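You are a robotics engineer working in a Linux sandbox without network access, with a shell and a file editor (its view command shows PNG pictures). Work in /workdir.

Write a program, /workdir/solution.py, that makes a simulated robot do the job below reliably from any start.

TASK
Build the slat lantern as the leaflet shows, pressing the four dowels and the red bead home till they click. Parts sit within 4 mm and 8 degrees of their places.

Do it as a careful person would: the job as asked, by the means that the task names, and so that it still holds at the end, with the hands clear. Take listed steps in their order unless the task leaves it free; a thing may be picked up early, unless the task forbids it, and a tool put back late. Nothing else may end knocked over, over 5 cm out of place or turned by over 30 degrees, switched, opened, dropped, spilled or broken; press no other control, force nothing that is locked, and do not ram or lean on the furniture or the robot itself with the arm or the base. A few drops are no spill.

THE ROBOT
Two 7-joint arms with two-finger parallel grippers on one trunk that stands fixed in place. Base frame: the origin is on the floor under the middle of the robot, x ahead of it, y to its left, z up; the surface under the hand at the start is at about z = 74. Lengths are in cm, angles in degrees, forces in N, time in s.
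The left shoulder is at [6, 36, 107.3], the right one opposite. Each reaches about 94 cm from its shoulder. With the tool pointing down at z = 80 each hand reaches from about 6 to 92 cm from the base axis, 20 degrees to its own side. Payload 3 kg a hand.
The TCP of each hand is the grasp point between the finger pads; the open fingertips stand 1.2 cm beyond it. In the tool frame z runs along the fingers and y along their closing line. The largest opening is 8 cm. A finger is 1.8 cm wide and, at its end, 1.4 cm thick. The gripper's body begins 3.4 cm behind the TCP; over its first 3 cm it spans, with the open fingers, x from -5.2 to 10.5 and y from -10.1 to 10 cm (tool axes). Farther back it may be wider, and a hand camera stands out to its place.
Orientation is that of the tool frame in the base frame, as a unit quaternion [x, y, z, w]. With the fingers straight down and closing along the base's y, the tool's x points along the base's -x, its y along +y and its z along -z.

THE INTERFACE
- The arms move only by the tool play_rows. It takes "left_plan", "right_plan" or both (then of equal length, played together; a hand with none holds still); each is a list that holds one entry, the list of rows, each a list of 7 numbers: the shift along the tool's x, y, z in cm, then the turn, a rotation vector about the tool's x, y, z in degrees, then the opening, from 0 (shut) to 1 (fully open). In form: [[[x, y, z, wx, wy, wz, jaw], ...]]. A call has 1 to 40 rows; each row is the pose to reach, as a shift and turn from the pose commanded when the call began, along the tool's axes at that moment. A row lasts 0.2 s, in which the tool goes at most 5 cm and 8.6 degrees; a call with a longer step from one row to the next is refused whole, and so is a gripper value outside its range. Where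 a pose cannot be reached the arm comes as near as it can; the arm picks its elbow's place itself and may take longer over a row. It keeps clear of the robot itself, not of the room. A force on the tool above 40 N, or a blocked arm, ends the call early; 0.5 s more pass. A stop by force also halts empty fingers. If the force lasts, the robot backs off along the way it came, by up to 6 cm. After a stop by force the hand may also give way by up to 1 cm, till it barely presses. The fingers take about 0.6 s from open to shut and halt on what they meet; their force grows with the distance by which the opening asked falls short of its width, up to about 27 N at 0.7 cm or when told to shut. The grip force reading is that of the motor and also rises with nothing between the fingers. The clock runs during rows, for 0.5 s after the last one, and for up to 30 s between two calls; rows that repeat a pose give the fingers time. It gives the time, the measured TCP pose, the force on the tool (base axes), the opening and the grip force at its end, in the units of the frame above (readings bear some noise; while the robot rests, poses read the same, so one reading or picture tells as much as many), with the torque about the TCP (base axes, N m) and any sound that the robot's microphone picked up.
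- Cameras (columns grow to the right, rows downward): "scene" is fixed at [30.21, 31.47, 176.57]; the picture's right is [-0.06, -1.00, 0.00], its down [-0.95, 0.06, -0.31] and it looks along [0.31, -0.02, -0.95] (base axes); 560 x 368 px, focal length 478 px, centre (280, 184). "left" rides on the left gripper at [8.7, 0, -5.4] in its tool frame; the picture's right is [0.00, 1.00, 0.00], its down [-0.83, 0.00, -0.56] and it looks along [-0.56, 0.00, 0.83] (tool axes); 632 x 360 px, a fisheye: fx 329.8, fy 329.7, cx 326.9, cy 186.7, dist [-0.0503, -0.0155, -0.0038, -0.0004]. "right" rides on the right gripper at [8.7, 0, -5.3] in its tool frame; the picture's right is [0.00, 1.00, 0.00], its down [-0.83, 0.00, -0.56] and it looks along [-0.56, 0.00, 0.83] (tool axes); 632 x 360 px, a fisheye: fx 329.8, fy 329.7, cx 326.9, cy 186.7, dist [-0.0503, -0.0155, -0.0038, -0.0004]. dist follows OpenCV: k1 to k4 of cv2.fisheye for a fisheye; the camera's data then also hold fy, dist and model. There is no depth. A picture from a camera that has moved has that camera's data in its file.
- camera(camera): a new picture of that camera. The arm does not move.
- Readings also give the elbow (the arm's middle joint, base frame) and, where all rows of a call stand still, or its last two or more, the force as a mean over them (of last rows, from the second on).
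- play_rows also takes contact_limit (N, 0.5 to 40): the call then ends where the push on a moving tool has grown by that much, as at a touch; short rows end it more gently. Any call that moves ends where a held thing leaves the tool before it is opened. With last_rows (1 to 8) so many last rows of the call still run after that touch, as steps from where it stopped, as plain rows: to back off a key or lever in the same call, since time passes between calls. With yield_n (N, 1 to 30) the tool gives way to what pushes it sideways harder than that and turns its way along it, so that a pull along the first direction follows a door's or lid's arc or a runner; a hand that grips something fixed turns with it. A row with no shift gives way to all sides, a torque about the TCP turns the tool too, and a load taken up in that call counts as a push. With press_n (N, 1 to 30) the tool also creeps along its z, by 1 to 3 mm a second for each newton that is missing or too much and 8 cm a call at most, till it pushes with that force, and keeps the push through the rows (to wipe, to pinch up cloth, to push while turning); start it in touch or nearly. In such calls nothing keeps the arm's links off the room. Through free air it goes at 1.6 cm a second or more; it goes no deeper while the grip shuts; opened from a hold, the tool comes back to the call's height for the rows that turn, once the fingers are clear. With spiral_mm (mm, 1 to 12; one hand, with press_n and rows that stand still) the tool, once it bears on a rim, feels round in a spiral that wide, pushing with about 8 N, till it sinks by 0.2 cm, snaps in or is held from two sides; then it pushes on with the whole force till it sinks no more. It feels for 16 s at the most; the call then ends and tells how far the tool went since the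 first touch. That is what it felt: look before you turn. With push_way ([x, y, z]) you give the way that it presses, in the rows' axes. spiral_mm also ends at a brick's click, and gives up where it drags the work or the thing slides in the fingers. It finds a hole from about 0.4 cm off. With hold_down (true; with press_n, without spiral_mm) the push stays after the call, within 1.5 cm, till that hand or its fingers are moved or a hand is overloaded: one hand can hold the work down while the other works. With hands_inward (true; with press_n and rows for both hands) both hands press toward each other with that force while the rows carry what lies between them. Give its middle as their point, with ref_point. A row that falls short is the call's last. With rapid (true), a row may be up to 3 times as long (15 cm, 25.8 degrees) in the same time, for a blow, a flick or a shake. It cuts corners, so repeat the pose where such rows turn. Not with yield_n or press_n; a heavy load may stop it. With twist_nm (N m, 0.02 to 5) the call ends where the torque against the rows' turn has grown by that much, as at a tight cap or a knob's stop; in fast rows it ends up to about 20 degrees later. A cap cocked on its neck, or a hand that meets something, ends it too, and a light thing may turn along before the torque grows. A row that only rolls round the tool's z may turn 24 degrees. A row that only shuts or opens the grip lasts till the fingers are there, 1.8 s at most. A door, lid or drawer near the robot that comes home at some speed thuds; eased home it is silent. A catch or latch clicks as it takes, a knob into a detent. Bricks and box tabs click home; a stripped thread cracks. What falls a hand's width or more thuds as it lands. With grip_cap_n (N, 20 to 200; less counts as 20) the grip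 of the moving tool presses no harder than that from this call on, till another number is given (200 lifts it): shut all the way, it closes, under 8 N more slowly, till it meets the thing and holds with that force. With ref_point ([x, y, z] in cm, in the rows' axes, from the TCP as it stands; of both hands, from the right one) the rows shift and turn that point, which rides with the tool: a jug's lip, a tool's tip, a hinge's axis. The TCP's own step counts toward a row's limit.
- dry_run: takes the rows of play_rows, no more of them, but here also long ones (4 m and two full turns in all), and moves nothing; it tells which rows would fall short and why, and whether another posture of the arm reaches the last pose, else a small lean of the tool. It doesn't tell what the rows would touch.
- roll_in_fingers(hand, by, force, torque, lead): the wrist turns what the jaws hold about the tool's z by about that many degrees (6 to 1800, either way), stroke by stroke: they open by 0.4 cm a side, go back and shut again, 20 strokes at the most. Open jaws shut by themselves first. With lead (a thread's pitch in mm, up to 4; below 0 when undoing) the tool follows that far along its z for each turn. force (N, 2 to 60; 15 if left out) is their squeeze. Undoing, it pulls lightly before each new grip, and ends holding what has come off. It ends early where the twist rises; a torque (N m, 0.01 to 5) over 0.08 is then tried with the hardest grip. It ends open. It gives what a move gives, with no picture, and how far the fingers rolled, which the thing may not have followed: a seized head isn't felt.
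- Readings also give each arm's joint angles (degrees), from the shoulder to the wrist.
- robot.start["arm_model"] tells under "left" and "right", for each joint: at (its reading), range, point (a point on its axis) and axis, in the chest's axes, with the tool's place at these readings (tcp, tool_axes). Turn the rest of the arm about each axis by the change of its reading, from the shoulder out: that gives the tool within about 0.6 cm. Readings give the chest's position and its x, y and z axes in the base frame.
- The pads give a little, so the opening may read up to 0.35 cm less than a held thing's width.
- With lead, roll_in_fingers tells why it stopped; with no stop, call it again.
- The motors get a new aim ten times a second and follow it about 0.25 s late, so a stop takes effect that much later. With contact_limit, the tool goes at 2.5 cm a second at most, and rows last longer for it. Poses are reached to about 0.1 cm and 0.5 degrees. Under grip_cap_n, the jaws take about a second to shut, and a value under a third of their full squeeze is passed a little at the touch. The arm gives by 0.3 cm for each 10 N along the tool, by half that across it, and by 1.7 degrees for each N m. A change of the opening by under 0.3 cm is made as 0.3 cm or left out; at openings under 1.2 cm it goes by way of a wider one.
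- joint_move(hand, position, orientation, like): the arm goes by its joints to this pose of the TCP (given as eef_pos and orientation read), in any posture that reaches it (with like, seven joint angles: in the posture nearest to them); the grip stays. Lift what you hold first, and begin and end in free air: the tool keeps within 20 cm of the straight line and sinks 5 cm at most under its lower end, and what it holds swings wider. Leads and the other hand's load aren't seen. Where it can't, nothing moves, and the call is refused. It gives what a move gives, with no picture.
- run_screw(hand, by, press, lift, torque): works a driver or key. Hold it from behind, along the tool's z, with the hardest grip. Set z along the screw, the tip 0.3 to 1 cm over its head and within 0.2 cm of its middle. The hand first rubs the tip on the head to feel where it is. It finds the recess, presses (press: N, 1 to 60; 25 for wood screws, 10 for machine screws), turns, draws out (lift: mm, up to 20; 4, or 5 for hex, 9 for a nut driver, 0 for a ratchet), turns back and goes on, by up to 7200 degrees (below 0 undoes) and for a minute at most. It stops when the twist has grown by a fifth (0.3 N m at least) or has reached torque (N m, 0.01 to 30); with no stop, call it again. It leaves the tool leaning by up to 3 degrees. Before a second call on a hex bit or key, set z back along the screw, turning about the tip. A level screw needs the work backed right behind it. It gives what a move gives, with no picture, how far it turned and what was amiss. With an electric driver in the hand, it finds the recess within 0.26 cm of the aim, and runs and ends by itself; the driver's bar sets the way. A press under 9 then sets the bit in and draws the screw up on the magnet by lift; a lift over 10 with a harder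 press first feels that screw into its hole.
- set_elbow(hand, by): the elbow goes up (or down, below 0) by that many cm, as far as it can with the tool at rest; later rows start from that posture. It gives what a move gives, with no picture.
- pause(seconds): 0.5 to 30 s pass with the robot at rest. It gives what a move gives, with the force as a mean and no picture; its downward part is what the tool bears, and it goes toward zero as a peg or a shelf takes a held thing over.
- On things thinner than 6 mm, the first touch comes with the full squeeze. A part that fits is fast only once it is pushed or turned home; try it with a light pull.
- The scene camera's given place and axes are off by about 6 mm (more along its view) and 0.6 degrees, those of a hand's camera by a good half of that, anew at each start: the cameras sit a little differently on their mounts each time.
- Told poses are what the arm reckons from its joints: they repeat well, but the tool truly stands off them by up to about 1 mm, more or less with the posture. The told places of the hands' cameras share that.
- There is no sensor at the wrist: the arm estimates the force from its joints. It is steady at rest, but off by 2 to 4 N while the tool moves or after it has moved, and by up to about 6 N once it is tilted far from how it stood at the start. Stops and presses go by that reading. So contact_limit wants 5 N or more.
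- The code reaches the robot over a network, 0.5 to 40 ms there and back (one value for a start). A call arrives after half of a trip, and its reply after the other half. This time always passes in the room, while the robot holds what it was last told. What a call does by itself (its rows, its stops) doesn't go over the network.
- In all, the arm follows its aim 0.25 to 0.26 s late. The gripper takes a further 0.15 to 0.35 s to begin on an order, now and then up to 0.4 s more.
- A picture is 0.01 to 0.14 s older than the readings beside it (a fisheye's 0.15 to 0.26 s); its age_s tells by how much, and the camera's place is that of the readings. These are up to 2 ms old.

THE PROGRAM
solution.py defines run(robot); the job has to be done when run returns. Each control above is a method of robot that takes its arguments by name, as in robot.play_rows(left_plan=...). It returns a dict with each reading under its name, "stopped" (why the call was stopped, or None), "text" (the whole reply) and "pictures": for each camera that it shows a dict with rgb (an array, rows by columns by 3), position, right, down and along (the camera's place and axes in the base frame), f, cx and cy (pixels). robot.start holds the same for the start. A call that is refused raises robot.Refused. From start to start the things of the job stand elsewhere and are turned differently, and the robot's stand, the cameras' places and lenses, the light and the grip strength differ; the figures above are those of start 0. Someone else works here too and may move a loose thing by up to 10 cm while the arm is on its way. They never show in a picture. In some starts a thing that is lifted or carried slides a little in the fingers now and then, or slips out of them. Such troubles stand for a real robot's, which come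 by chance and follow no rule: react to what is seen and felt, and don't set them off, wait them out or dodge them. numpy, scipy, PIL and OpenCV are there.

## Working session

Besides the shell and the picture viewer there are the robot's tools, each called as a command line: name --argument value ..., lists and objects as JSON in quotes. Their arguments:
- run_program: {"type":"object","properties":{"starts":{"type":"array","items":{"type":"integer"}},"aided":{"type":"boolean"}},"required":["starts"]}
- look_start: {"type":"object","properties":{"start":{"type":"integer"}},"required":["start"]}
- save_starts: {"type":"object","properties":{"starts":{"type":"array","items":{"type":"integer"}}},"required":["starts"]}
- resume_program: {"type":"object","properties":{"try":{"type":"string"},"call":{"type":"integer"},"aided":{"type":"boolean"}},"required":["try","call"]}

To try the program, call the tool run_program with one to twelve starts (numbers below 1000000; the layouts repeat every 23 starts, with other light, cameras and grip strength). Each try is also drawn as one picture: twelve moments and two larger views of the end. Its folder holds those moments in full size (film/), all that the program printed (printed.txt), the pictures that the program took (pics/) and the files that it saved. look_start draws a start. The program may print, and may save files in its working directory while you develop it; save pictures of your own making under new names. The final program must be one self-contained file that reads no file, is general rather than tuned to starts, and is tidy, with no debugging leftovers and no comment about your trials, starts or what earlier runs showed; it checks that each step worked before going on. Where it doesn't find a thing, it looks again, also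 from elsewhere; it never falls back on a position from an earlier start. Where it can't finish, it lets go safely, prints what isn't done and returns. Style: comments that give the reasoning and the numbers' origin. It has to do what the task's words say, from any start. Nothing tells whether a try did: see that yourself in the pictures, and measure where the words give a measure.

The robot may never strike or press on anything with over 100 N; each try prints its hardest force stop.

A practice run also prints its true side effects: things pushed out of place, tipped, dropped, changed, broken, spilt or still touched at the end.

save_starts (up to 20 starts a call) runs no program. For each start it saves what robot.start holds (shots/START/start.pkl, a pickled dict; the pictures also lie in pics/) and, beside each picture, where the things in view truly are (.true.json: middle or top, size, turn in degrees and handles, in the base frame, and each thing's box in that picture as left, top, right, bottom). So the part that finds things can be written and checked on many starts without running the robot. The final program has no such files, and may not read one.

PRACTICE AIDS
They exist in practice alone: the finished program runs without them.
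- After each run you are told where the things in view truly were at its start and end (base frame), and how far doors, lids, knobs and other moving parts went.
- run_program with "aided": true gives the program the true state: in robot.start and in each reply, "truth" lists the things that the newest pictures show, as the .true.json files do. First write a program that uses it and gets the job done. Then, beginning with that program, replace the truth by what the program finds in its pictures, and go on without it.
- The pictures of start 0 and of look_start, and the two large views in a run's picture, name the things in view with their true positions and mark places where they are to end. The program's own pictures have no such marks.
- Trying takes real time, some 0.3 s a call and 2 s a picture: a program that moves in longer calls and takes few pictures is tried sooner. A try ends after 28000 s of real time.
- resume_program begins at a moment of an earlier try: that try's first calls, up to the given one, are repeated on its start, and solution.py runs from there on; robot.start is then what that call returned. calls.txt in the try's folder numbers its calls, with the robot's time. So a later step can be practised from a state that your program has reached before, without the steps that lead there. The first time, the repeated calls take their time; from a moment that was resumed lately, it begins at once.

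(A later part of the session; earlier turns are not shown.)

run_program --starts '[187,188,189,190,191,192,193,194,195,196,197,198]'

```text
start 187: the program ran to its end; ended at 830 s after 414 calls; force stops 0; side effects: none; picture: runs/043_start187/film.png
truly, at the start (base frame, cm): lantern base middle [74.1, 16.5, 75.5], turned -96.0 degrees; battery tea light middle [59.4, 0.9, 75.7], turned 90.0 degrees; cut bottle shade middle [58.6, 9.7, 77.3], turned -83.0 degrees; red slat middle [59.5, 41.9, 74.7], turned 9.0 degrees; red slat middle [59.9, 18.7, 74.7], turned 179.0 degrees; orange slat middle [59.5, 28.9, 74.7], turned 0.0 degrees; orange slat middle [74.7, 32.5, 74.7], turned 16.0 degrees; yellow slat middle [59.9, 47.8, 74.7], turned -6.0 degrees; yellow slat middle [77.9, 48.2, 74.7], turned 25.0 degrees; green slat middle [59.4, 37.3, 74.7], turned -4.0 degrees; green slat middle [75.6, 39.8, 74.7], turned 20.0 degrees; blue slat middle [60.9, 33.0, 74.7], turned 0.0 degrees; blue slat middle [75.6, 27.0, 74.7], turned -8.0 degrees; lantern roof middle [66.8, -9.7, 75.8], turned -13.0 degrees; dowel middle [79.5, -0.5, 79.5], turned 180.0 degrees; dowel middle [79.5, -4.5, 79.5], turned 180.0 degrees
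truly, at the end (base frame, cm): lantern base middle [73.9, 16.6, 75.5], turned -95.0 degrees; cut bottle shade middle [73.8, 16.7, 79.7], turned -77.0 degrees; red slat middle [78.2, 16.3, 77.1], turned -95.0 degrees; red slat middle [69.6, 17.1, 77.1], turned 86.0 degrees; orange slat middle [74.3, 20.9, 78.6], turned -5.0 degrees; orange slat middle [73.5, 12.4, 78.6], turned -6.0 degrees; yellow slat middle [78.2, 16.3, 80.1], turned -95.0 degrees; yellow slat middle [69.6, 17.1, 80.1], turned -95.0 degrees; green slat middle [73.6, 12.3, 81.6], turned -5.0 degrees; green slat middle [74.3, 21.0, 81.6], turned -5.0 degrees; blue slat middle [78.2, 16.3, 83.1], turned -95.0 degrees; blue slat middle [69.7, 17.1, 83.1], turned -95.0 degrees; lantern roof middle [73.9, 16.6, 85.7], turned -5.0 degrees; dowel middle [70.0, 21.3, 80.2], turned -161.0 degrees; dowel middle [69.3, 12.8, 80.1], turned -155.0 degrees; dowel middle [78.6, 20.5, 80.1], turned -141.0 degrees
The lantern is built.

start 188: the program ran to its end; ended at 1034 s after 480 calls; force stops 0; side effects: none; picture: runs/043_start188/film.png
truly, at the start (base frame, cm): lantern base middle [74.0, 16.8, 75.5], turned 175.0 degrees; battery tea light middle [73.1, 3.7, 75.7], turned -118.0 degrees; cut bottle shade middle [60.5, 9.8, 77.3], turned -110.0 degrees; red slat middle [61.2, 43.0, 74.7], turned -3.0 degrees; red slat middle [82.1, 47.7, 74.7], turned 3.0 degrees; orange slat middle [58.4, 19.0, 74.7], turned -20.0 degrees; orange slat middle [75.8, 31.4, 74.7], turned -3.0 degrees; yellow slat middle [60.7, 48.0, 74.7], turned 0.0 degrees; yellow slat middle [75.7, 36.2, 74.7], turned 6.0 degrees; green slat middle [67.2, 34.1, 74.7], turned 88.0 degrees; green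 slat middle [84.8, 43.0, 74.7], turned 7.0 degrees; blue slat middle [58.9, 29.2, 74.7], turned 13.0 degrees; blue slat middle [76.0, 27.5, 74.7], turned 0.0 degrees; lantern roof middle [91.9, -18.0, 75.8], turned 74.0 degrees; dowel middle [79.5, -0.5, 79.5], turned 180.0 degrees; dowel middle [79.5, -4.5, 79.5], turned 180.0 degrees
truly, at the end (base frame, cm): lantern base middle [73.9, 16.9, 75.5], turned 175.0 degrees; cut bottle shade middle [74.0, 16.8, 79.7], turned -104.0 degrees; red slat middle [73.7, 12.5, 77.1], turned -4.0 degrees; red slat middle [74.2, 21.1, 77.1], turned -4.0 degrees; orange slat middle [78.3, 16.5, 78.6], turned -94.0 degrees; orange slat middle [69.7, 17.3, 78.6], turned -95.0 degrees; yellow slat middle [74.3, 21.1, 80.1], turned -5.0 degrees; yellow slat middle [73.6, 12.6, 80.1], turned -4.0 degrees; green slat middle [69.7, 17.2, 81.6], turned -95.0 degrees; green slat middle [78.1, 16.6, 81.6], turned -95.0 degrees; blue slat middle [73.6, 12.5, 83.1], turned -4.0 degrees; blue slat middle [74.4, 21.0, 83.1], turned -4.0 degrees; lantern roof middle [74.0, 16.7, 85.7], turned 176.0 degrees; dowel middle [70.0, 21.5, 80.1], turned -175.0 degrees; dowel middle [69.3, 12.9, 80.1], turned -154.0 degrees; dowel middle [78.6, 20.8, 80.2], turned -138.0 degrees
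the tea light isn't where it was
The lantern is built.

start 189: the program ran to its end; ended at 1006 s after 465 calls; force stops 0; side effects: none; picture: runs/043_start189/film.png
truly, at the start (base frame, cm): lantern base middle [71.9, 15.3, 75.5], turned -93.0 degrees; battery tea light middle [72.5, -8.5, 75.7], turned 139.0 degrees; cut bottle shade middle [70.9, 0.8, 77.3], turned -78.0 degrees; red slat middle [61.5, 42.5, 74.7], turned 0.0 degrees; red slat middle [78.9, 48.3, 74.7], turned 0.0 degrees; orange slat middle [60.2, 5.1, 74.7], turned 84.0 degrees; orange slat middle [75.4, 34.0, 74.7], turned 1.0 degrees; yellow slat middle [61.7, 46.4, 74.7], turned 178.0 degrees; yellow slat middle [76.0, 37.5, 74.7], turned 0.0 degrees; green slat middle [61.2, 36.8, 74.7], turned 0.0 degrees; green slat middle [74.8, 42.7, 74.7], turned -1.0 degrees; blue slat middle [60.9, 32.6, 74.7], turned 1.0 degrees; blue slat middle [66.7, 27.3, 74.7], turned 9.0 degrees; lantern roof middle [60.8, -14.2, 75.8], turned -163.0 degrees; dowel middle [79.5, -0.5, 79.5], turned -180.0 degrees; dowel middle [79.5, -4.5, 79.5], turned -180.0 degrees
truly, at the end (base frame, cm): lantern base middle [71.8, 15.3, 75.5], turned -93.0 degrees; cut bottle shade middle [71.8, 15.4, 79.7], turned -67.0 degrees; red slat middle [76.2, 15.2, 77.1], turned -93.0 degrees; red slat middle [67.5, 15.5, 77.1], turned -93.0 degrees; orange slat middle [71.6, 11.1, 78.6], turned 177.0 degrees; orange slat middle [72.1, 19.7, 78.6], turned -3.0 degrees; yellow slat middle [67.6, 15.6, 80.1], turned 87.0 degrees; yellow slat middle [76.1, 15.2, 80.1], turned -93.0 degrees; green slat middle [71.6, 11.0, 81.6], turned -3.0 degrees; green slat middle [72.1, 19.6, 81.6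], turned -4.0 degrees; blue slat middle [76.1, 15.0, 83.1], turned -93.0 degrees; blue slat middle [67.6, 15.6, 83.1], turned 87.0 degrees; lantern roof middle [71.9, 15.2, 85.7], turned 177.0 degrees; dowel middle [67.8, 19.8, 80.1], turned -173.0 degrees; dowel middle [67.3, 11.2, 80.1], turned -153.0 degrees; dowel middle [76.4, 19.4, 80.2], turned -152.0 degrees
the yellow slat isn't where it was
the base isn't where it was
The lantern is built.

start 190: the program ran to its end; ended at 1018 s after 483 calls; force stops 0; side effects: none; picture: runs/043_start190/film.png
truly, at the start (base frame, cm): lantern base middle [73.5, 16.0, 75.5], turned -90.0 degrees; battery tea light middle [77.3, -18.3, 75.7], turned 108.0 degrees; cut bottle shade middle [90.4, -14.3, 77.3], turned -7.0 degrees; red slat middle [60.2, 43.4, 74.7], turned -2.0 degrees; red slat middle [80.3, 46.5, 74.7], turned 4.0 degrees; orange slat middle [59.5, 18.2, 74.7], turned 175.0 degrees; orange slat middle [75.8, 31.1, 74.7], turned 11.0 degrees; yellow slat middle [61.0, 48.3, 74.7], turned -1.0 degrees; yellow slat middle [75.1, 38.6, 74.7], turned -4.0 degrees; green slat middle [60.5, 38.7, 74.7], turned -5.0 degrees; green slat middle [75.5, 42.4, 74.7], turned 1.0 degrees; blue slat middle [61.1, 33.1, 74.7], turned -6.0 degrees; blue slat middle [74.7, 2.3, 74.7], turned 88.0 degrees; lantern roof middle [64.3, -11.0, 75.8], turned 82.0 degrees; dowel middle [79.5, -0.5, 79.5], turned -180.0 degrees; dowel middle [79.5, -4.5, 79.5], turned -180.0 degrees
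truly, at the end (base frame, cm): lantern base middle [73.4, 16.0, 75.5], turned -90.0 degrees; cut bottle shade middle [73.3, 16.1, 79.7], turned 20.0 degrees; red slat middle [77.7, 16.0, 77.1], turned -90.0 degrees; red slat middle [69.1, 15.9, 77.1], turned -91.0 degrees; orange slat middle [73.4, 11.7, 78.6], turned -179.0 degrees; orange slat middle [73.5, 20.3, 78.6], turned 0.0 degrees; yellow slat middle [69.2, 15.9, 80.1], turned -90.0 degrees; yellow slat middle [77.7, 16.0, 80.1], turned -89.0 degrees; green slat middle [73.4, 11.6, 81.6], turned 1.0 degrees; green slat middle [73.5, 20.2, 81.6], turned 0.0 degrees; blue slat middle [77.7, 15.9, 83.1], turned -91.0 degrees; blue slat middle [69.2, 15.9, 83.1], turned 90.0 degrees; lantern roof middle [73.5, 15.8, 85.7], turned 90.0 degrees; dowel middle [69.1, 20.2, 80.2], turned -171.0 degrees; dowel middle [69.1, 11.6, 80.1], turned -150.0 degrees; dowel middle [77.7, 20.3, 80.2], turned -150.0 degrees
the left hand was stopped on its way (stopped in row 7 (left hand): the held thing left the tool; the commanded pose is now the measured one)
The lantern is built.

start 191: the program ran to its end; ended at 822 s after 402 calls; force stops 0; side effects: none; picture: runs/043_start191/film.png
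truly, at the start (base frame, cm): lantern base middle [73.6, 15.9, 75.5], turned -85.0 degrees; battery tea light middle [68.7, -2.3, 75.7], turned -152.0 degrees; cut bottle shade middle [61.5, 5.4, 77.3], turned -85.0 degrees; red slat middle [62.2, 19.4, 74.7], turned 91.0 degrees; red slat middle [82.8, 47.2, 74.7], turned -3.0 degrees; orange slat middle [57.2, 20.5, 74.7], turned 105.0 degrees; orange slat middle [75.3, 30.0, 74.7], turned 31.0 degrees; yellow slat middle [62.4, 42.2, 74.7], turned 13.0 degrees; yellow slat middle [76.0, 37.5, 74.7], turned 0.0 degrees; green slat middle [62.6, 37.1, 74.7], turned 2.0 degrees; green slat middle [76.0, 41.6, 74.7], turned -5.0 degrees; blue slat middle [62.7, 30.5, 74.7], turned 8.0 degrees; blue slat middle [74.3, 5.2, 74.7], turned 7.0 degrees; lantern roof middle [64.6, -12.5, 75.8], turned -92.0 degrees; dowel middle [79.5, -0.5, 79.5], turned 180.0 degrees; dowel middle [79.5, -4.5, 79.5], turned 180.0 degrees
truly, at the end (base frame, cm): lantern base middle [73.6, 16.0, 75.5], turned -85.0 degrees; cut bottle shade middle [73.8, 16.0, 79.7], turned -67.0 degrees; red slat middle [77.9, 16.3, 77.1], turned 95.0 degrees; red slat middle [69.4, 15.6, 77.1], turned -85.0 degrees; orange slat middle [73.9, 11.6, 78.6], turned -176.0 degrees; orange slat middle [73.3, 20.3, 78.6], turned 5.0 degrees; yellow slat middle [69.4, 15.6, 80.1], turned -86.0 degrees; yellow slat middle [78.0, 16.4, 80.1], turned -85.0 degrees; green slat middle [73.9, 11.7, 81.6], turned 5.0 degrees; green slat middle [73.4, 20.3, 81.6], turned 4.0 degrees; blue slat middle [78.0, 16.3, 83.1], turned -86.0 degrees; blue slat middle [69.3, 15.6, 83.1], turned 95.0 degrees; lantern roof middle [73.7, 15.9, 85.7], turned -85.0 degrees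; dowel middle [69.0, 19.9, 80.1], turned -165.0 degrees; dowel middle [69.7, 11.4, 80.1], turned -160.0 degrees; dowel middle [77.6, 20.6, 80.1], turned -145.0 degrees
The lantern is built.

start 192: the program ran to its end; ended at 916 s after 446 calls; force stops 0; side effects: none; picture: runs/043_start192/film.png
truly, at the start (base frame, cm): lantern base middle [73.2, 14.2, 75.5], turned -95.0 degrees; battery tea light middle [69.7, -5.2, 75.7], turned -117.0 degrees; cut bottle shade middle [60.0, 13.3, 77.3], turned 110.0 degrees; red slat middle [62.0, 43.0, 74.7], turned -7.0 degrees; red slat middle [81.3, 47.0, 74.7], turned 2.0 degrees; orange slat middle [63.1, 25.3, 74.7], turned 18.0 degrees; orange slat middle [75.0, 31.5, 74.7], turned -6.0 degrees; yellow slat middle [65.7, 48.5, 74.7], turned 5.0 degrees; yellow slat middle [74.9, 37.0, 74.7], turned 3.0 degrees; green slat middle [60.7, 38.0, 74.7], turned -2.0 degrees; green slat middle [75.2, 41.9, 74.7], turned -3.0 degrees; blue slat middle [60.7, 31.0, 74.7], turned 4.0 degrees; blue slat middle [75.9, 27.0, 74.7], turned 4.0 degrees; lantern roof middle [59.5, -11.6, 75.8], turned -93.0 degrees; dowel middle [79.5, -0.5, 79.5], turned 180.0 degrees; dowel middle [79.5, -4.5, 79.5], turned 180.0 degrees
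truly, at the end (base frame, cm): lantern base middle [73.1, 14.2, 75.5], turned -95.0 degrees; cut bottle shade middle [73.2, 14.2, 79.7], turned 112.0 degrees; red slat middle [77.5, 13.9, 77.1], turned -95.0 degrees; red slat middle [68.8, 14.7, 77.1], turned -95.0 degrees; orange slat middle [73.6, 18.5, 78.6], turned -5.0 degrees; orange slat middle [72.8, 10.0, 78.6], turned -5.0 degrees; yellow slat middle [68.9, 14.6, 80.1], turned -95.0 degrees; yellow slat middle [77.5, 13.9, 80.1], turned -95.0 degrees; green slat middle [72.8, 10.0, 81.6], turned -5.0 degrees; green slat middle [73.6, 18.5, 81.6], turned -5.0 degrees; blue slat middle [77.6, 13.9, 83.1], turned -96.0 degrees; blue slat middle [68.9, 14.7, 83.1], turned -95.0 degrees; lantern roof middle [73.2, 14.3, 85.7], turned -95.0 degrees; dowel middle [69.3, 19.0, 80.1], turned -174.0 degrees; dowel middle [68.5, 10.4, 80.1], turned -154.0 degrees; dowel middle [77.9, 18.2, 80.2], turned -155.0 degrees
The lantern is built.

start 193: the program ran to its end; ended at 981 s after 470 calls; force stops 0; side effects: none; picture: runs/043_start193/film.png
truly, at the start (base frame, cm): lantern base middle [74.8, 14.6, 75.5], turned -89.0 degrees; battery tea light middle [73.4, -2.5, 75.7], turned 155.0 degrees; cut bottle shade middle [55.1, 21.6, 77.3], turned -91.0 degrees; red slat middle [60.4, 38.3, 74.7], turned 155.0 degrees; red slat middle [74.6, 47.9, 74.7], turned 1.0 degrees; orange slat middle [62.7, 28.3, 74.7], turned -5.0 degrees; orange slat middle [74.8, 32.7, 74.7], turned 3.0 degrees; yellow slat middle [60.0, 44.2, 74.7], turned 0.0 degrees; yellow slat middle [76.0, 37.5, 74.7], turned 0.0 degrees; green slat middle [60.7, 5.5, 74.7], turned 8.0 degrees; green slat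 middle [89.3, 42.8, 74.7], turned 168.0 degrees; blue slat middle [61.7, 32.6, 74.7], turned 2.0 degrees; blue slat middle [72.5, 24.0, 74.7], turned -3.0 degrees; lantern roof middle [63.9, -14.9, 75.8], turned -93.0 degrees; dowel middle [79.5, -0.5, 79.5], turned -180.0 degrees; dowel middle [79.5, -4.5, 79.5], turned -180.0 degrees
truly, at the end (base frame, cm): lantern base middle [74.3, 14.4, 75.5], turned -91.0 degrees; cut bottle shade middle [74.2, 14.5, 79.7], turned -95.0 degrees; red slat middle [78.6, 14.2, 77.1], turned 89.0 degrees; red slat middle [70.0, 14.4, 77.1], turned -91.0 degrees; orange slat middle [74.3, 10.1, 78.6], turned -1.0 degrees; orange slat middle [74.3, 18.7, 78.6], turned -1.0 degrees; yellow slat middle [70.1, 14.4, 80.1], turned -91.0 degrees; yellow slat middle [78.7, 14.3, 80.1], turned -91.0 degrees; green slat middle [74.2, 10.1, 81.6], turned -1.0 degrees; green slat middle [74.4, 18.6, 81.6], turned 179.0 degrees; blue slat middle [78.7, 14.2, 83.1], turned -91.0 degrees; blue slat middle [70.1, 14.4, 83.1], turned 89.0 degrees; lantern roof middle [74.4, 14.3, 85.7], turned -91.0 degrees; dowel middle [70.1, 18.7, 80.1], turned -171.0 degrees; dowel middle [70.0, 10.1, 80.1], turned -150.0 degrees; dowel middle [78.7, 18.6, 80.1], turned -150.0 degrees
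the fingers missed the yellow slat
the left hand was stopped on its way (stopped in row 15 (left hand): the held thing left the tool; the commanded pose is now the measured one)
The lantern is built.

start 194: the program ran to its end; ended at 843 s after 411 calls; force stops 0; side effects: none; picture: runs/043_start194/film.png
truly, at the start (base frame, cm): lantern base middle [73.6, 13.9, 75.5], turned -82.0 degrees; battery tea light middle [72.6, -9.3, 75.7], turned -150.0 degrees; cut bottle shade middle [66.7, 0.7, 77.3], turned 167.0 degrees; red slat middle [61.4, 43.5, 74.7], turned 3.0 degrees; red slat middle [76.6, 45.5, 74.7], turned 93.0 degrees; orange slat middle [58.9, 16.8, 74.7], turned 101.0 degrees; orange slat middle [75.7, 32.1, 74.7], turned -11.0 degrees; yellow slat middle [63.6, 49.0, 74.7], turned 3.0 degrees; yellow slat middle [76.0, 37.5, 74.7], turned 0.0 degrees; green slat middle [59.8, 36.9, 74.7], turned -8.0 degrees; green slat middle [85.0, 44.5, 74.7], turned -86.0 degrees; blue slat middle [62.1, 31.8, 74.7], turned -5.0 degrees; blue slat middle [70.3, 25.1, 74.7], turned -16.0 degrees; lantern roof middle [60.3, -11.1, 75.8], turned -168.0 degrees; dowel middle [79.5, -0.5, 79.5], turned 180.0 degrees; dowel middle [79.5, -4.5, 79.5], turned 180.0 degrees
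truly, at the end (base frame, cm): lantern base middle [73.6, 13.9, 75.5], turned -82.0 degrees; cut bottle shade middle [73.7, 13.9, 79.7], turned 176.0 degrees; red slat middle [77.8, 14.5, 77.1], turned -82.0 degrees; red slat middle [69.3, 13.3, 77.1], turned -82.0 degrees; orange slat middle [73.0, 18.1, 78.6], turned -171.0 degrees; orange slat middle [74.2, 9.6, 78.6], turned 8.0 degrees; yellow slat middle [69.3, 13.2, 80.1], turned -82.0 degrees; yellow slat middle [77.8, 14.5, 80.1], turned -82.0 degrees; green slat middle [74.2, 9.6, 81.6], turned 8.0 degrees; green slat middle [73.0, 18.1, 81.6], turned 8.0 degrees; blue slat middle [77.9, 14.4, 83.1], turned -81.0 degrees; blue slat middle [69.4, 13.2, 83.1], turned 98.0 degrees; lantern roof middle [73.6, 13.8, 85.7], turned -171.0 degrees; dowel middle [68.7, 17.4, 80.2], turned -178.0 degrees; dowel middle [70.0, 8.9, 80.1], turned -156.0 degrees; dowel middle [77.2, 18.7, 80.1], turned -141.0 degrees
The lantern is built.

start 195: the program ran to its end; ended at 868 s after 425 calls; force stops 0; side effects: none; picture: runs/043_start195/film.png
truly, at the start (base frame, cm): lantern base middle [74.0, 17.7, 75.5], turned -85.0 degrees; battery tea light middle [64.9, -2.0, 75.7], turned -92.0 degrees; cut bottle shade middle [60.4, 11.0, 77.3], turned 56.0 degrees; red slat middle [62.4, 44.0, 74.7], turned -1.0 degrees; red slat middle [81.4, 46.9, 74.7], turned 9.0 degrees; orange slat middle [59.3, 23.5, 74.7], turned -67.0 degrees; orange slat middle [74.7, 33.0, 74.7], turned -2.0 degrees; yellow slat middle [61.6, 49.0, 74.7], turned -1.0 degrees; yellow slat middle [76.0, 37.5, 74.7], turned 0.0 degrees; green slat middle [60.4, 38.5, 74.7], turned -12.0 degrees; green slat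 middle [76.4, 41.5, 74.7], turned 5.0 degrees; blue slat middle [60.9, 32.7, 74.7], turned -1.0 degrees; blue slat middle [74.8, 28.7, 74.7], turned -8.0 degrees; lantern roof middle [62.6, -13.5, 75.8], turned 16.0 degrees; dowel middle [79.5, -0.5, 79.5], turned -180.0 degrees; dowel middle [79.5, -4.5, 79.5], turned -180.0 degrees
truly, at the end (base frame, cm): lantern base middle [74.0, 17.7, 75.5], turned -85.0 degrees; cut bottle shade middle [74.0, 17.8, 79.7], turned 70.0 degrees; red slat middle [78.2, 18.1, 77.1], turned -85.0 degrees; red slat middle [69.6, 17.3, 77.1], turned -85.0 degrees; orange slat middle [73.7, 21.9, 78.6], turned 5.0 degrees; orange slat middle [74.4, 13.4, 78.6], turned 6.0 degrees; yellow slat middle [69.7, 17.3, 80.1], turned -85.0 degrees; yellow slat middle [78.4, 18.1, 80.1], turned -85.0 degrees; green slat middle [74.4, 13.4, 81.6], turned 6.0 degrees; green slat middle [73.7, 21.9, 81.6], turned 5.0 degrees; blue slat middle [78.3, 18.1, 83.1], turned -85.0 degrees; blue slat middle [69.9, 17.3, 83.1], turned 95.0 degrees; lantern roof middle [74.1, 17.6, 85.7], turned 5.0 degrees; dowel middle [69.4, 21.6, 80.1], turned -165.0 degrees; dowel middle [70.1, 13.0, 80.2], turned -159.0 degrees; dowel middle [77.9, 22.4, 80.2], turned -145.0 degrees
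The lantern is built.

start 196: the program ran to its end; ended at 908 s after 434 calls; force stops 0; side effects: none; picture: runs/043_start196/film.png
truly, at the start (base frame, cm): lantern base middle [73.9, 16.5, 75.5], turned -86.0 degrees; battery tea light middle [74.8, 4.9, 75.7], turned 31.0 degrees; cut bottle shade middle [57.8, 4.5, 77.3], turned 133.0 degrees; red slat middle [63.2, 41.7, 74.7], turned 1.0 degrees; red slat middle [80.1, 49.0, 74.7], turned 160.0 degrees; orange slat middle [58.1, 15.0, 74.7], turned -136.0 degrees; orange slat middle [75.2, 32.8, 74.7], turned -8.0 degrees; yellow slat middle [67.0, 47.7, 74.7], turned 14.0 degrees; yellow slat middle [76.0, 37.5, 74.7], turned 0.0 degrees; green slat middle [61.5, 37.1, 74.7], turned 5.0 degrees; green slat middle [78.2, 42.7, 74.7], turned -2.0 degrees; blue slat middle [60.5, 29.1, 74.7], turned 23.0 degrees; blue slat middle [74.8, 26.7, 74.7], turned -9.0 degrees; lantern roof middle [67.3, -11.9, 75.8], turned -88.0 degrees; dowel middle [79.5, -0.5, 79.5], turned 180.0 degrees; dowel middle [79.5, -4.5, 79.5], turned 180.0 degrees
truly, at the end (base frame, cm): lantern base middle [73.9, 16.5, 75.5], turned -86.0 degrees; cut bottle shade middle [74.0, 16.4, 79.7], turned 154.0 degrees; red slat middle [78.2, 16.8, 77.1], turned -86.0 degrees; red slat middle [69.6, 16.1, 77.1], turned 94.0 degrees; orange slat middle [73.6, 20.7, 78.6], turned -176.0 degrees; orange slat middle [74.2, 12.1, 78.6], turned 4.0 degrees; yellow slat middle [69.6, 16.2, 80.1], turned -86.0 degrees; yellow slat middle [78.2, 16.8, 80.1], turned -86.0 degrees; green slat middle [74.2, 12.2, 81.6], turned 4.0 degrees; green slat middle [73.6, 20.7, 81.6], turned 4.0 degrees; blue slat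 middle [78.3, 16.7, 83.1], turned -85.0 degrees; blue slat middle [69.6, 16.1, 83.1], turned 94.0 degrees; lantern roof middle [74.1, 16.5, 85.7], turned -86.0 degrees; dowel middle [69.4, 20.5, 80.2], turned -165.0 degrees; dowel middle [70.0, 11.9, 80.1], turned -160.0 degrees; dowel middle [78.0, 21.1, 80.1], turned -145.0 degrees
The lantern is built.

start 197: the program ran to its end; ended at 882 s after 433 calls; force stops 0; side effects: none; picture: runs/043_start197/film.png
truly, at the start (base frame, cm): lantern base middle [72.4, 16.3, 75.5], turned -18.0 degrees; battery tea light middle [70.4, -0.4, 75.7], turned -95.0 degrees; cut bottle shade middle [61.8, 0.9, 77.3], turned -156.0 degrees; red slat middle [65.5, 42.6, 74.7], turned 165.0 degrees; red slat middle [76.2, 47.8, 74.7], turned 2.0 degrees; orange slat middle [58.0, 20.8, 74.7], turned -120.0 degrees; orange slat middle [75.7, 32.4, 74.7], turned -1.0 degrees; yellow slat middle [59.6, 48.3, 74.7], turned -8.0 degrees; yellow slat middle [75.6, 36.8, 74.7], turned -9.0 degrees; green slat middle [60.8, 37.1, 74.7], turned -9.0 degrees; green slat middle [87.8, 45.2, 74.7], turned 85.0 degrees; blue slat middle [60.7, 32.4, 74.7], turned -3.0 degrees; blue slat middle [73.7, 27.9, 74.7], turned -9.0 degrees; lantern roof middle [66.3, -12.8, 75.8], turned 25.0 degrees; dowel middle [79.5, -0.5, 79.5], turned -180.0 degrees; dowel middle [79.5, -4.5, 79.5], turned -180.0 degrees
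truly, at the end (base frame, cm): lantern base middle [72.3, 16.3, 75.5], turned -18.0 degrees; cut bottle shade middle [72.5, 16.2, 79.7], turned -142.0 degrees; red slat middle [73.6, 20.4, 77.1], turned 162.0 degrees; red slat middle [71.0, 12.2, 77.1], turned -17.0 degrees; orange slat middle [68.2, 17.6, 78.6], turned -108.0 degrees; orange slat middle [76.4, 15.0, 78.6], turned 72.0 degrees; yellow slat middle [71.0, 12.2, 80.1], turned -18.0 degrees; yellow slat middle [73.7, 20.4, 80.1], turned -18.0 degrees; green slat middle [76.4, 14.9, 81.6], turned 72.0 degrees; green slat middle [68.2, 17.6, 81.6], turned 72.0 degrees; blue slat middle [73.6, 20.3, 83.1], turned -18.0 degrees; blue slat middle [71.0, 12.1, 83.1], turned -17.0 degrees; lantern roof middle [72.5, 16.2, 85.7], turned 72.0 degrees; dowel middle [66.9, 13.5, 80.1], turned -173.0 degrees; dowel middle [69.6, 21.7, 80.1], turned -153.0 degrees; dowel middle [75.1, 10.9, 80.1], turned -153.0 degrees
The lantern is built.

start 198: the program ran to its end; ended at 821 s after 399 calls; force stops 0; side effects: none; picture: runs/043_start198/film.png
truly, at the start (base frame, cm): lantern base middle [73.1, 14.3, 75.5], turned -89.0 degrees; battery tea light middle [60.8, 18.0, 75.7], turned -23.0 degrees; cut bottle shade middle [72.6, 1.1, 77.3], turned -127.0 degrees; red slat middle [60.5, 43.0, 74.7], turned 3.0 degrees; red slat middle [73.9, 44.8, 74.7], turned -130.0 degrees; orange slat middle [59.6, 28.5, 74.7], turned 4.0 degrees; orange slat middle [75.1, 32.6, 74.7], turned 12.0 degrees; yellow slat middle [62.5, 47.7, 74.7], turned -10.0 degrees; yellow slat middle [76.0, 37.5, 74.7], turned 0.0 degrees; green slat middle [59.9, 36.4, 74.7], turned 4.0 degrees; green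 slat middle [83.6, 45.7, 74.7], turned -78.0 degrees; blue slat middle [61.5, 32.5, 74.7], turned 0.0 degrees; blue slat middle [75.7, 25.2, 74.7], turned -3.0 degrees; lantern roof middle [63.7, -13.5, 75.8], turned 89.0 degrees; dowel middle [79.5, -0.5, 79.5], turned -180.0 degrees; dowel middle [79.5, -4.5, 79.5], turned -180.0 degrees
truly, at the end (base frame, cm): lantern base middle [73.0, 14.3, 75.5], turned -89.0 degrees; cut bottle shade middle [73.0, 14.4, 79.7], turned -113.0 degrees; red slat middle [77.4, 14.4, 77.1], turned -89.0 degrees; red slat middle [68.7, 14.3, 77.1], turned 91.0 degrees; orange slat middle [73.0, 18.6, 78.6], turned 1.0 degrees; orange slat middle [73.1, 10.0, 78.6], turned 1.0 degrees; yellow slat middle [68.7, 14.3, 80.1], turned -89.0 degrees; yellow slat middle [77.4, 14.4, 80.1], turned -89.0 degrees; green slat middle [73.1, 10.0, 81.6], turned 1.0 degrees; green slat middle [73.0, 18.6, 81.6], turned -179.0 degrees; blue slat middle [77.3, 14.3, 83.1], turned -89.0 degrees; blue slat middle [68.7, 14.3, 83.1], turned -89.0 degrees; lantern roof middle [73.1, 14.4, 85.7], turned 91.0 degrees; dowel middle [68.6, 18.6, 80.1], turned -168.0 degrees; dowel middle [68.8, 10.0, 80.1], turned -163.0 degrees; dowel middle [77.2, 18.7, 80.1], turned -147.0 degrees
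The lantern is built.
```

```bash
cd /workdir && cmp solution.py dev/solution_043.py && cmp solution.py runs/043_start198/solution.py && echo "same file as tried"; cat dev/ends.py; python3 dev/ends.py 043; for r in runs/043_*; do echo "$r: $(tr '\n' '|' < $r/printed.txt | cut -c1-260)"; done
```

```text
same file as tried
"""ends.py RUNPREFIX: for each try, a view into the lantern before the roof goes on, and the last view"""
import glob,json,sys,numpy as np
from PIL import Image, ImageDraw
runs=sorted(glob.glob(f'/workdir/runs/{sys.argv[1]}_start*'));S=200
W=Image.new('RGB',(6*S,S*((len(runs)+2)//3)))
def cam(f):
    j=json.load(open(f[:-3]+'json'));return j,np.array(j['position']),np.array([j['right'],j['down'],j['along']])
def crop(f,p,half):
    j,c,R=cam(f);d=R@(p-c);th=np.arctan2(np.hypot(*d[:2]),d[2]);u=330*th*d[:2]/np.hypot(*d[:2])+[327,187]
    return Image.open(f).convert('RGB').crop((u[0]-half,u[1]-half,u[0]+half,u[1]+half)).resize((S,S),Image.LANCZOS)
for k,r in enumerate(runs):
    fs=sorted(glob.glob(r+'/pics/*left.png'));j,c,R=cam(fs[-1]);mid=(c+R[2]*(87-c[2])/R[2][2])*[1,1,0]
    def score(f):
        j,c,R=cam(f);d=mid+[0,0,78]-c
        return np.hypot(*d[:2])/abs(d[2])+2*(R[2]@d/np.linalg.norm(d)<0.85)
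    f=min(fs[len(fs)*45//100:len(fs)*85//100],key=score)
    for i,im in enumerate((crop(f,mid+[0,0,79],130),crop(fs[-1],mid+[0,0,86],170))):
        ImageDraw.Draw(im).text((3,3),r[-3:],fill=(255,255,0));W.paste(im,((k%3*2+i)*S,k//3*S))
W.save('/workdir/v/a.png')
runs/043_start187: The lantern is built.|
runs/043_start188: the tea light isn't where it was|The lantern is built.|
runs/043_start189: the yellow slat isn't where it was|the base isn't where it was|The lantern is built.|
runs/043_start190: the left hand was stopped on its way (stopped in row 7 (left hand): the held thing left the tool; the commanded pose is now the measured one)|The lantern is built.|
runs/043_start191: The lantern is built.|
runs/043_start192: The lantern is built.|
runs/043_start193: the fingers missed the yellow slat|the left hand was stopped on its way (stopped in row 15 (left hand): the held thing left the tool; the commanded pose is now the measured one)|The lantern is built.|
runs/043_start194: The lantern is built.|
runs/043_start195: The lantern is built.|
runs/043_start196: The lantern is built.|
runs/043_start197: The lantern is built.|
runs/043_start198: The lantern is built.|
```

View /workdir/v/a.png

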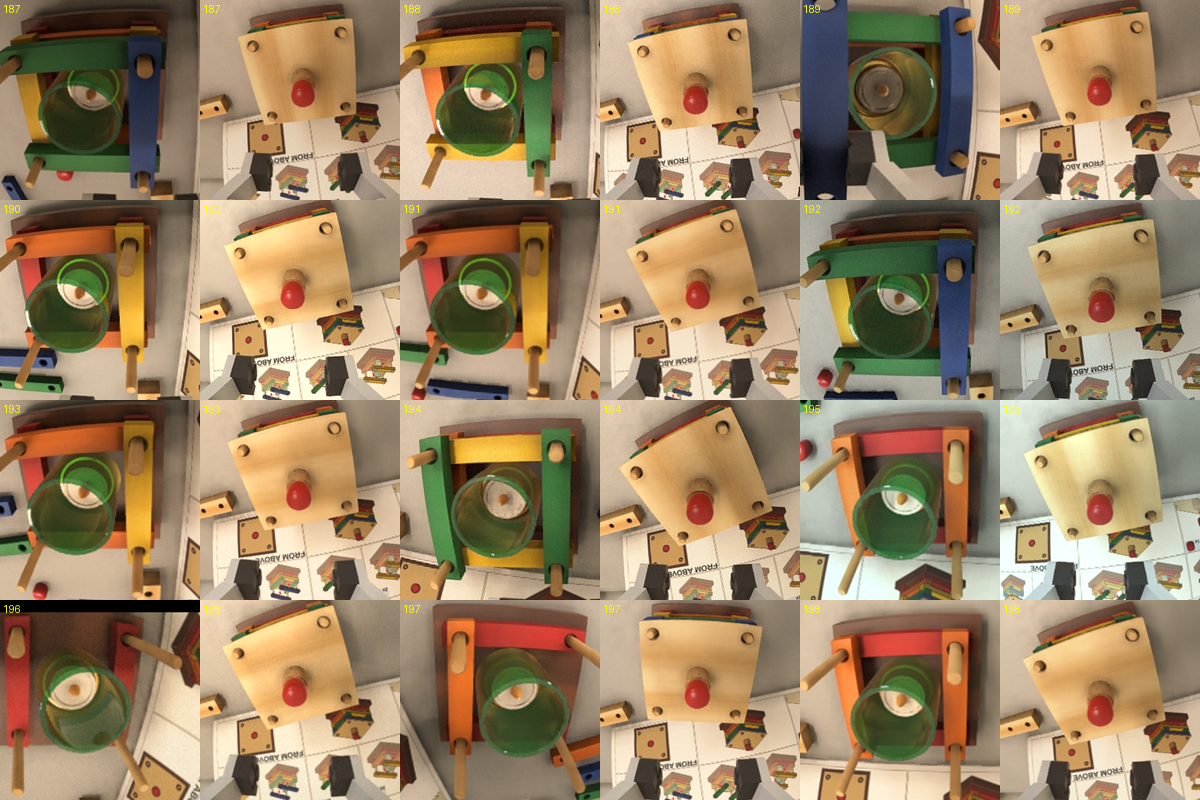

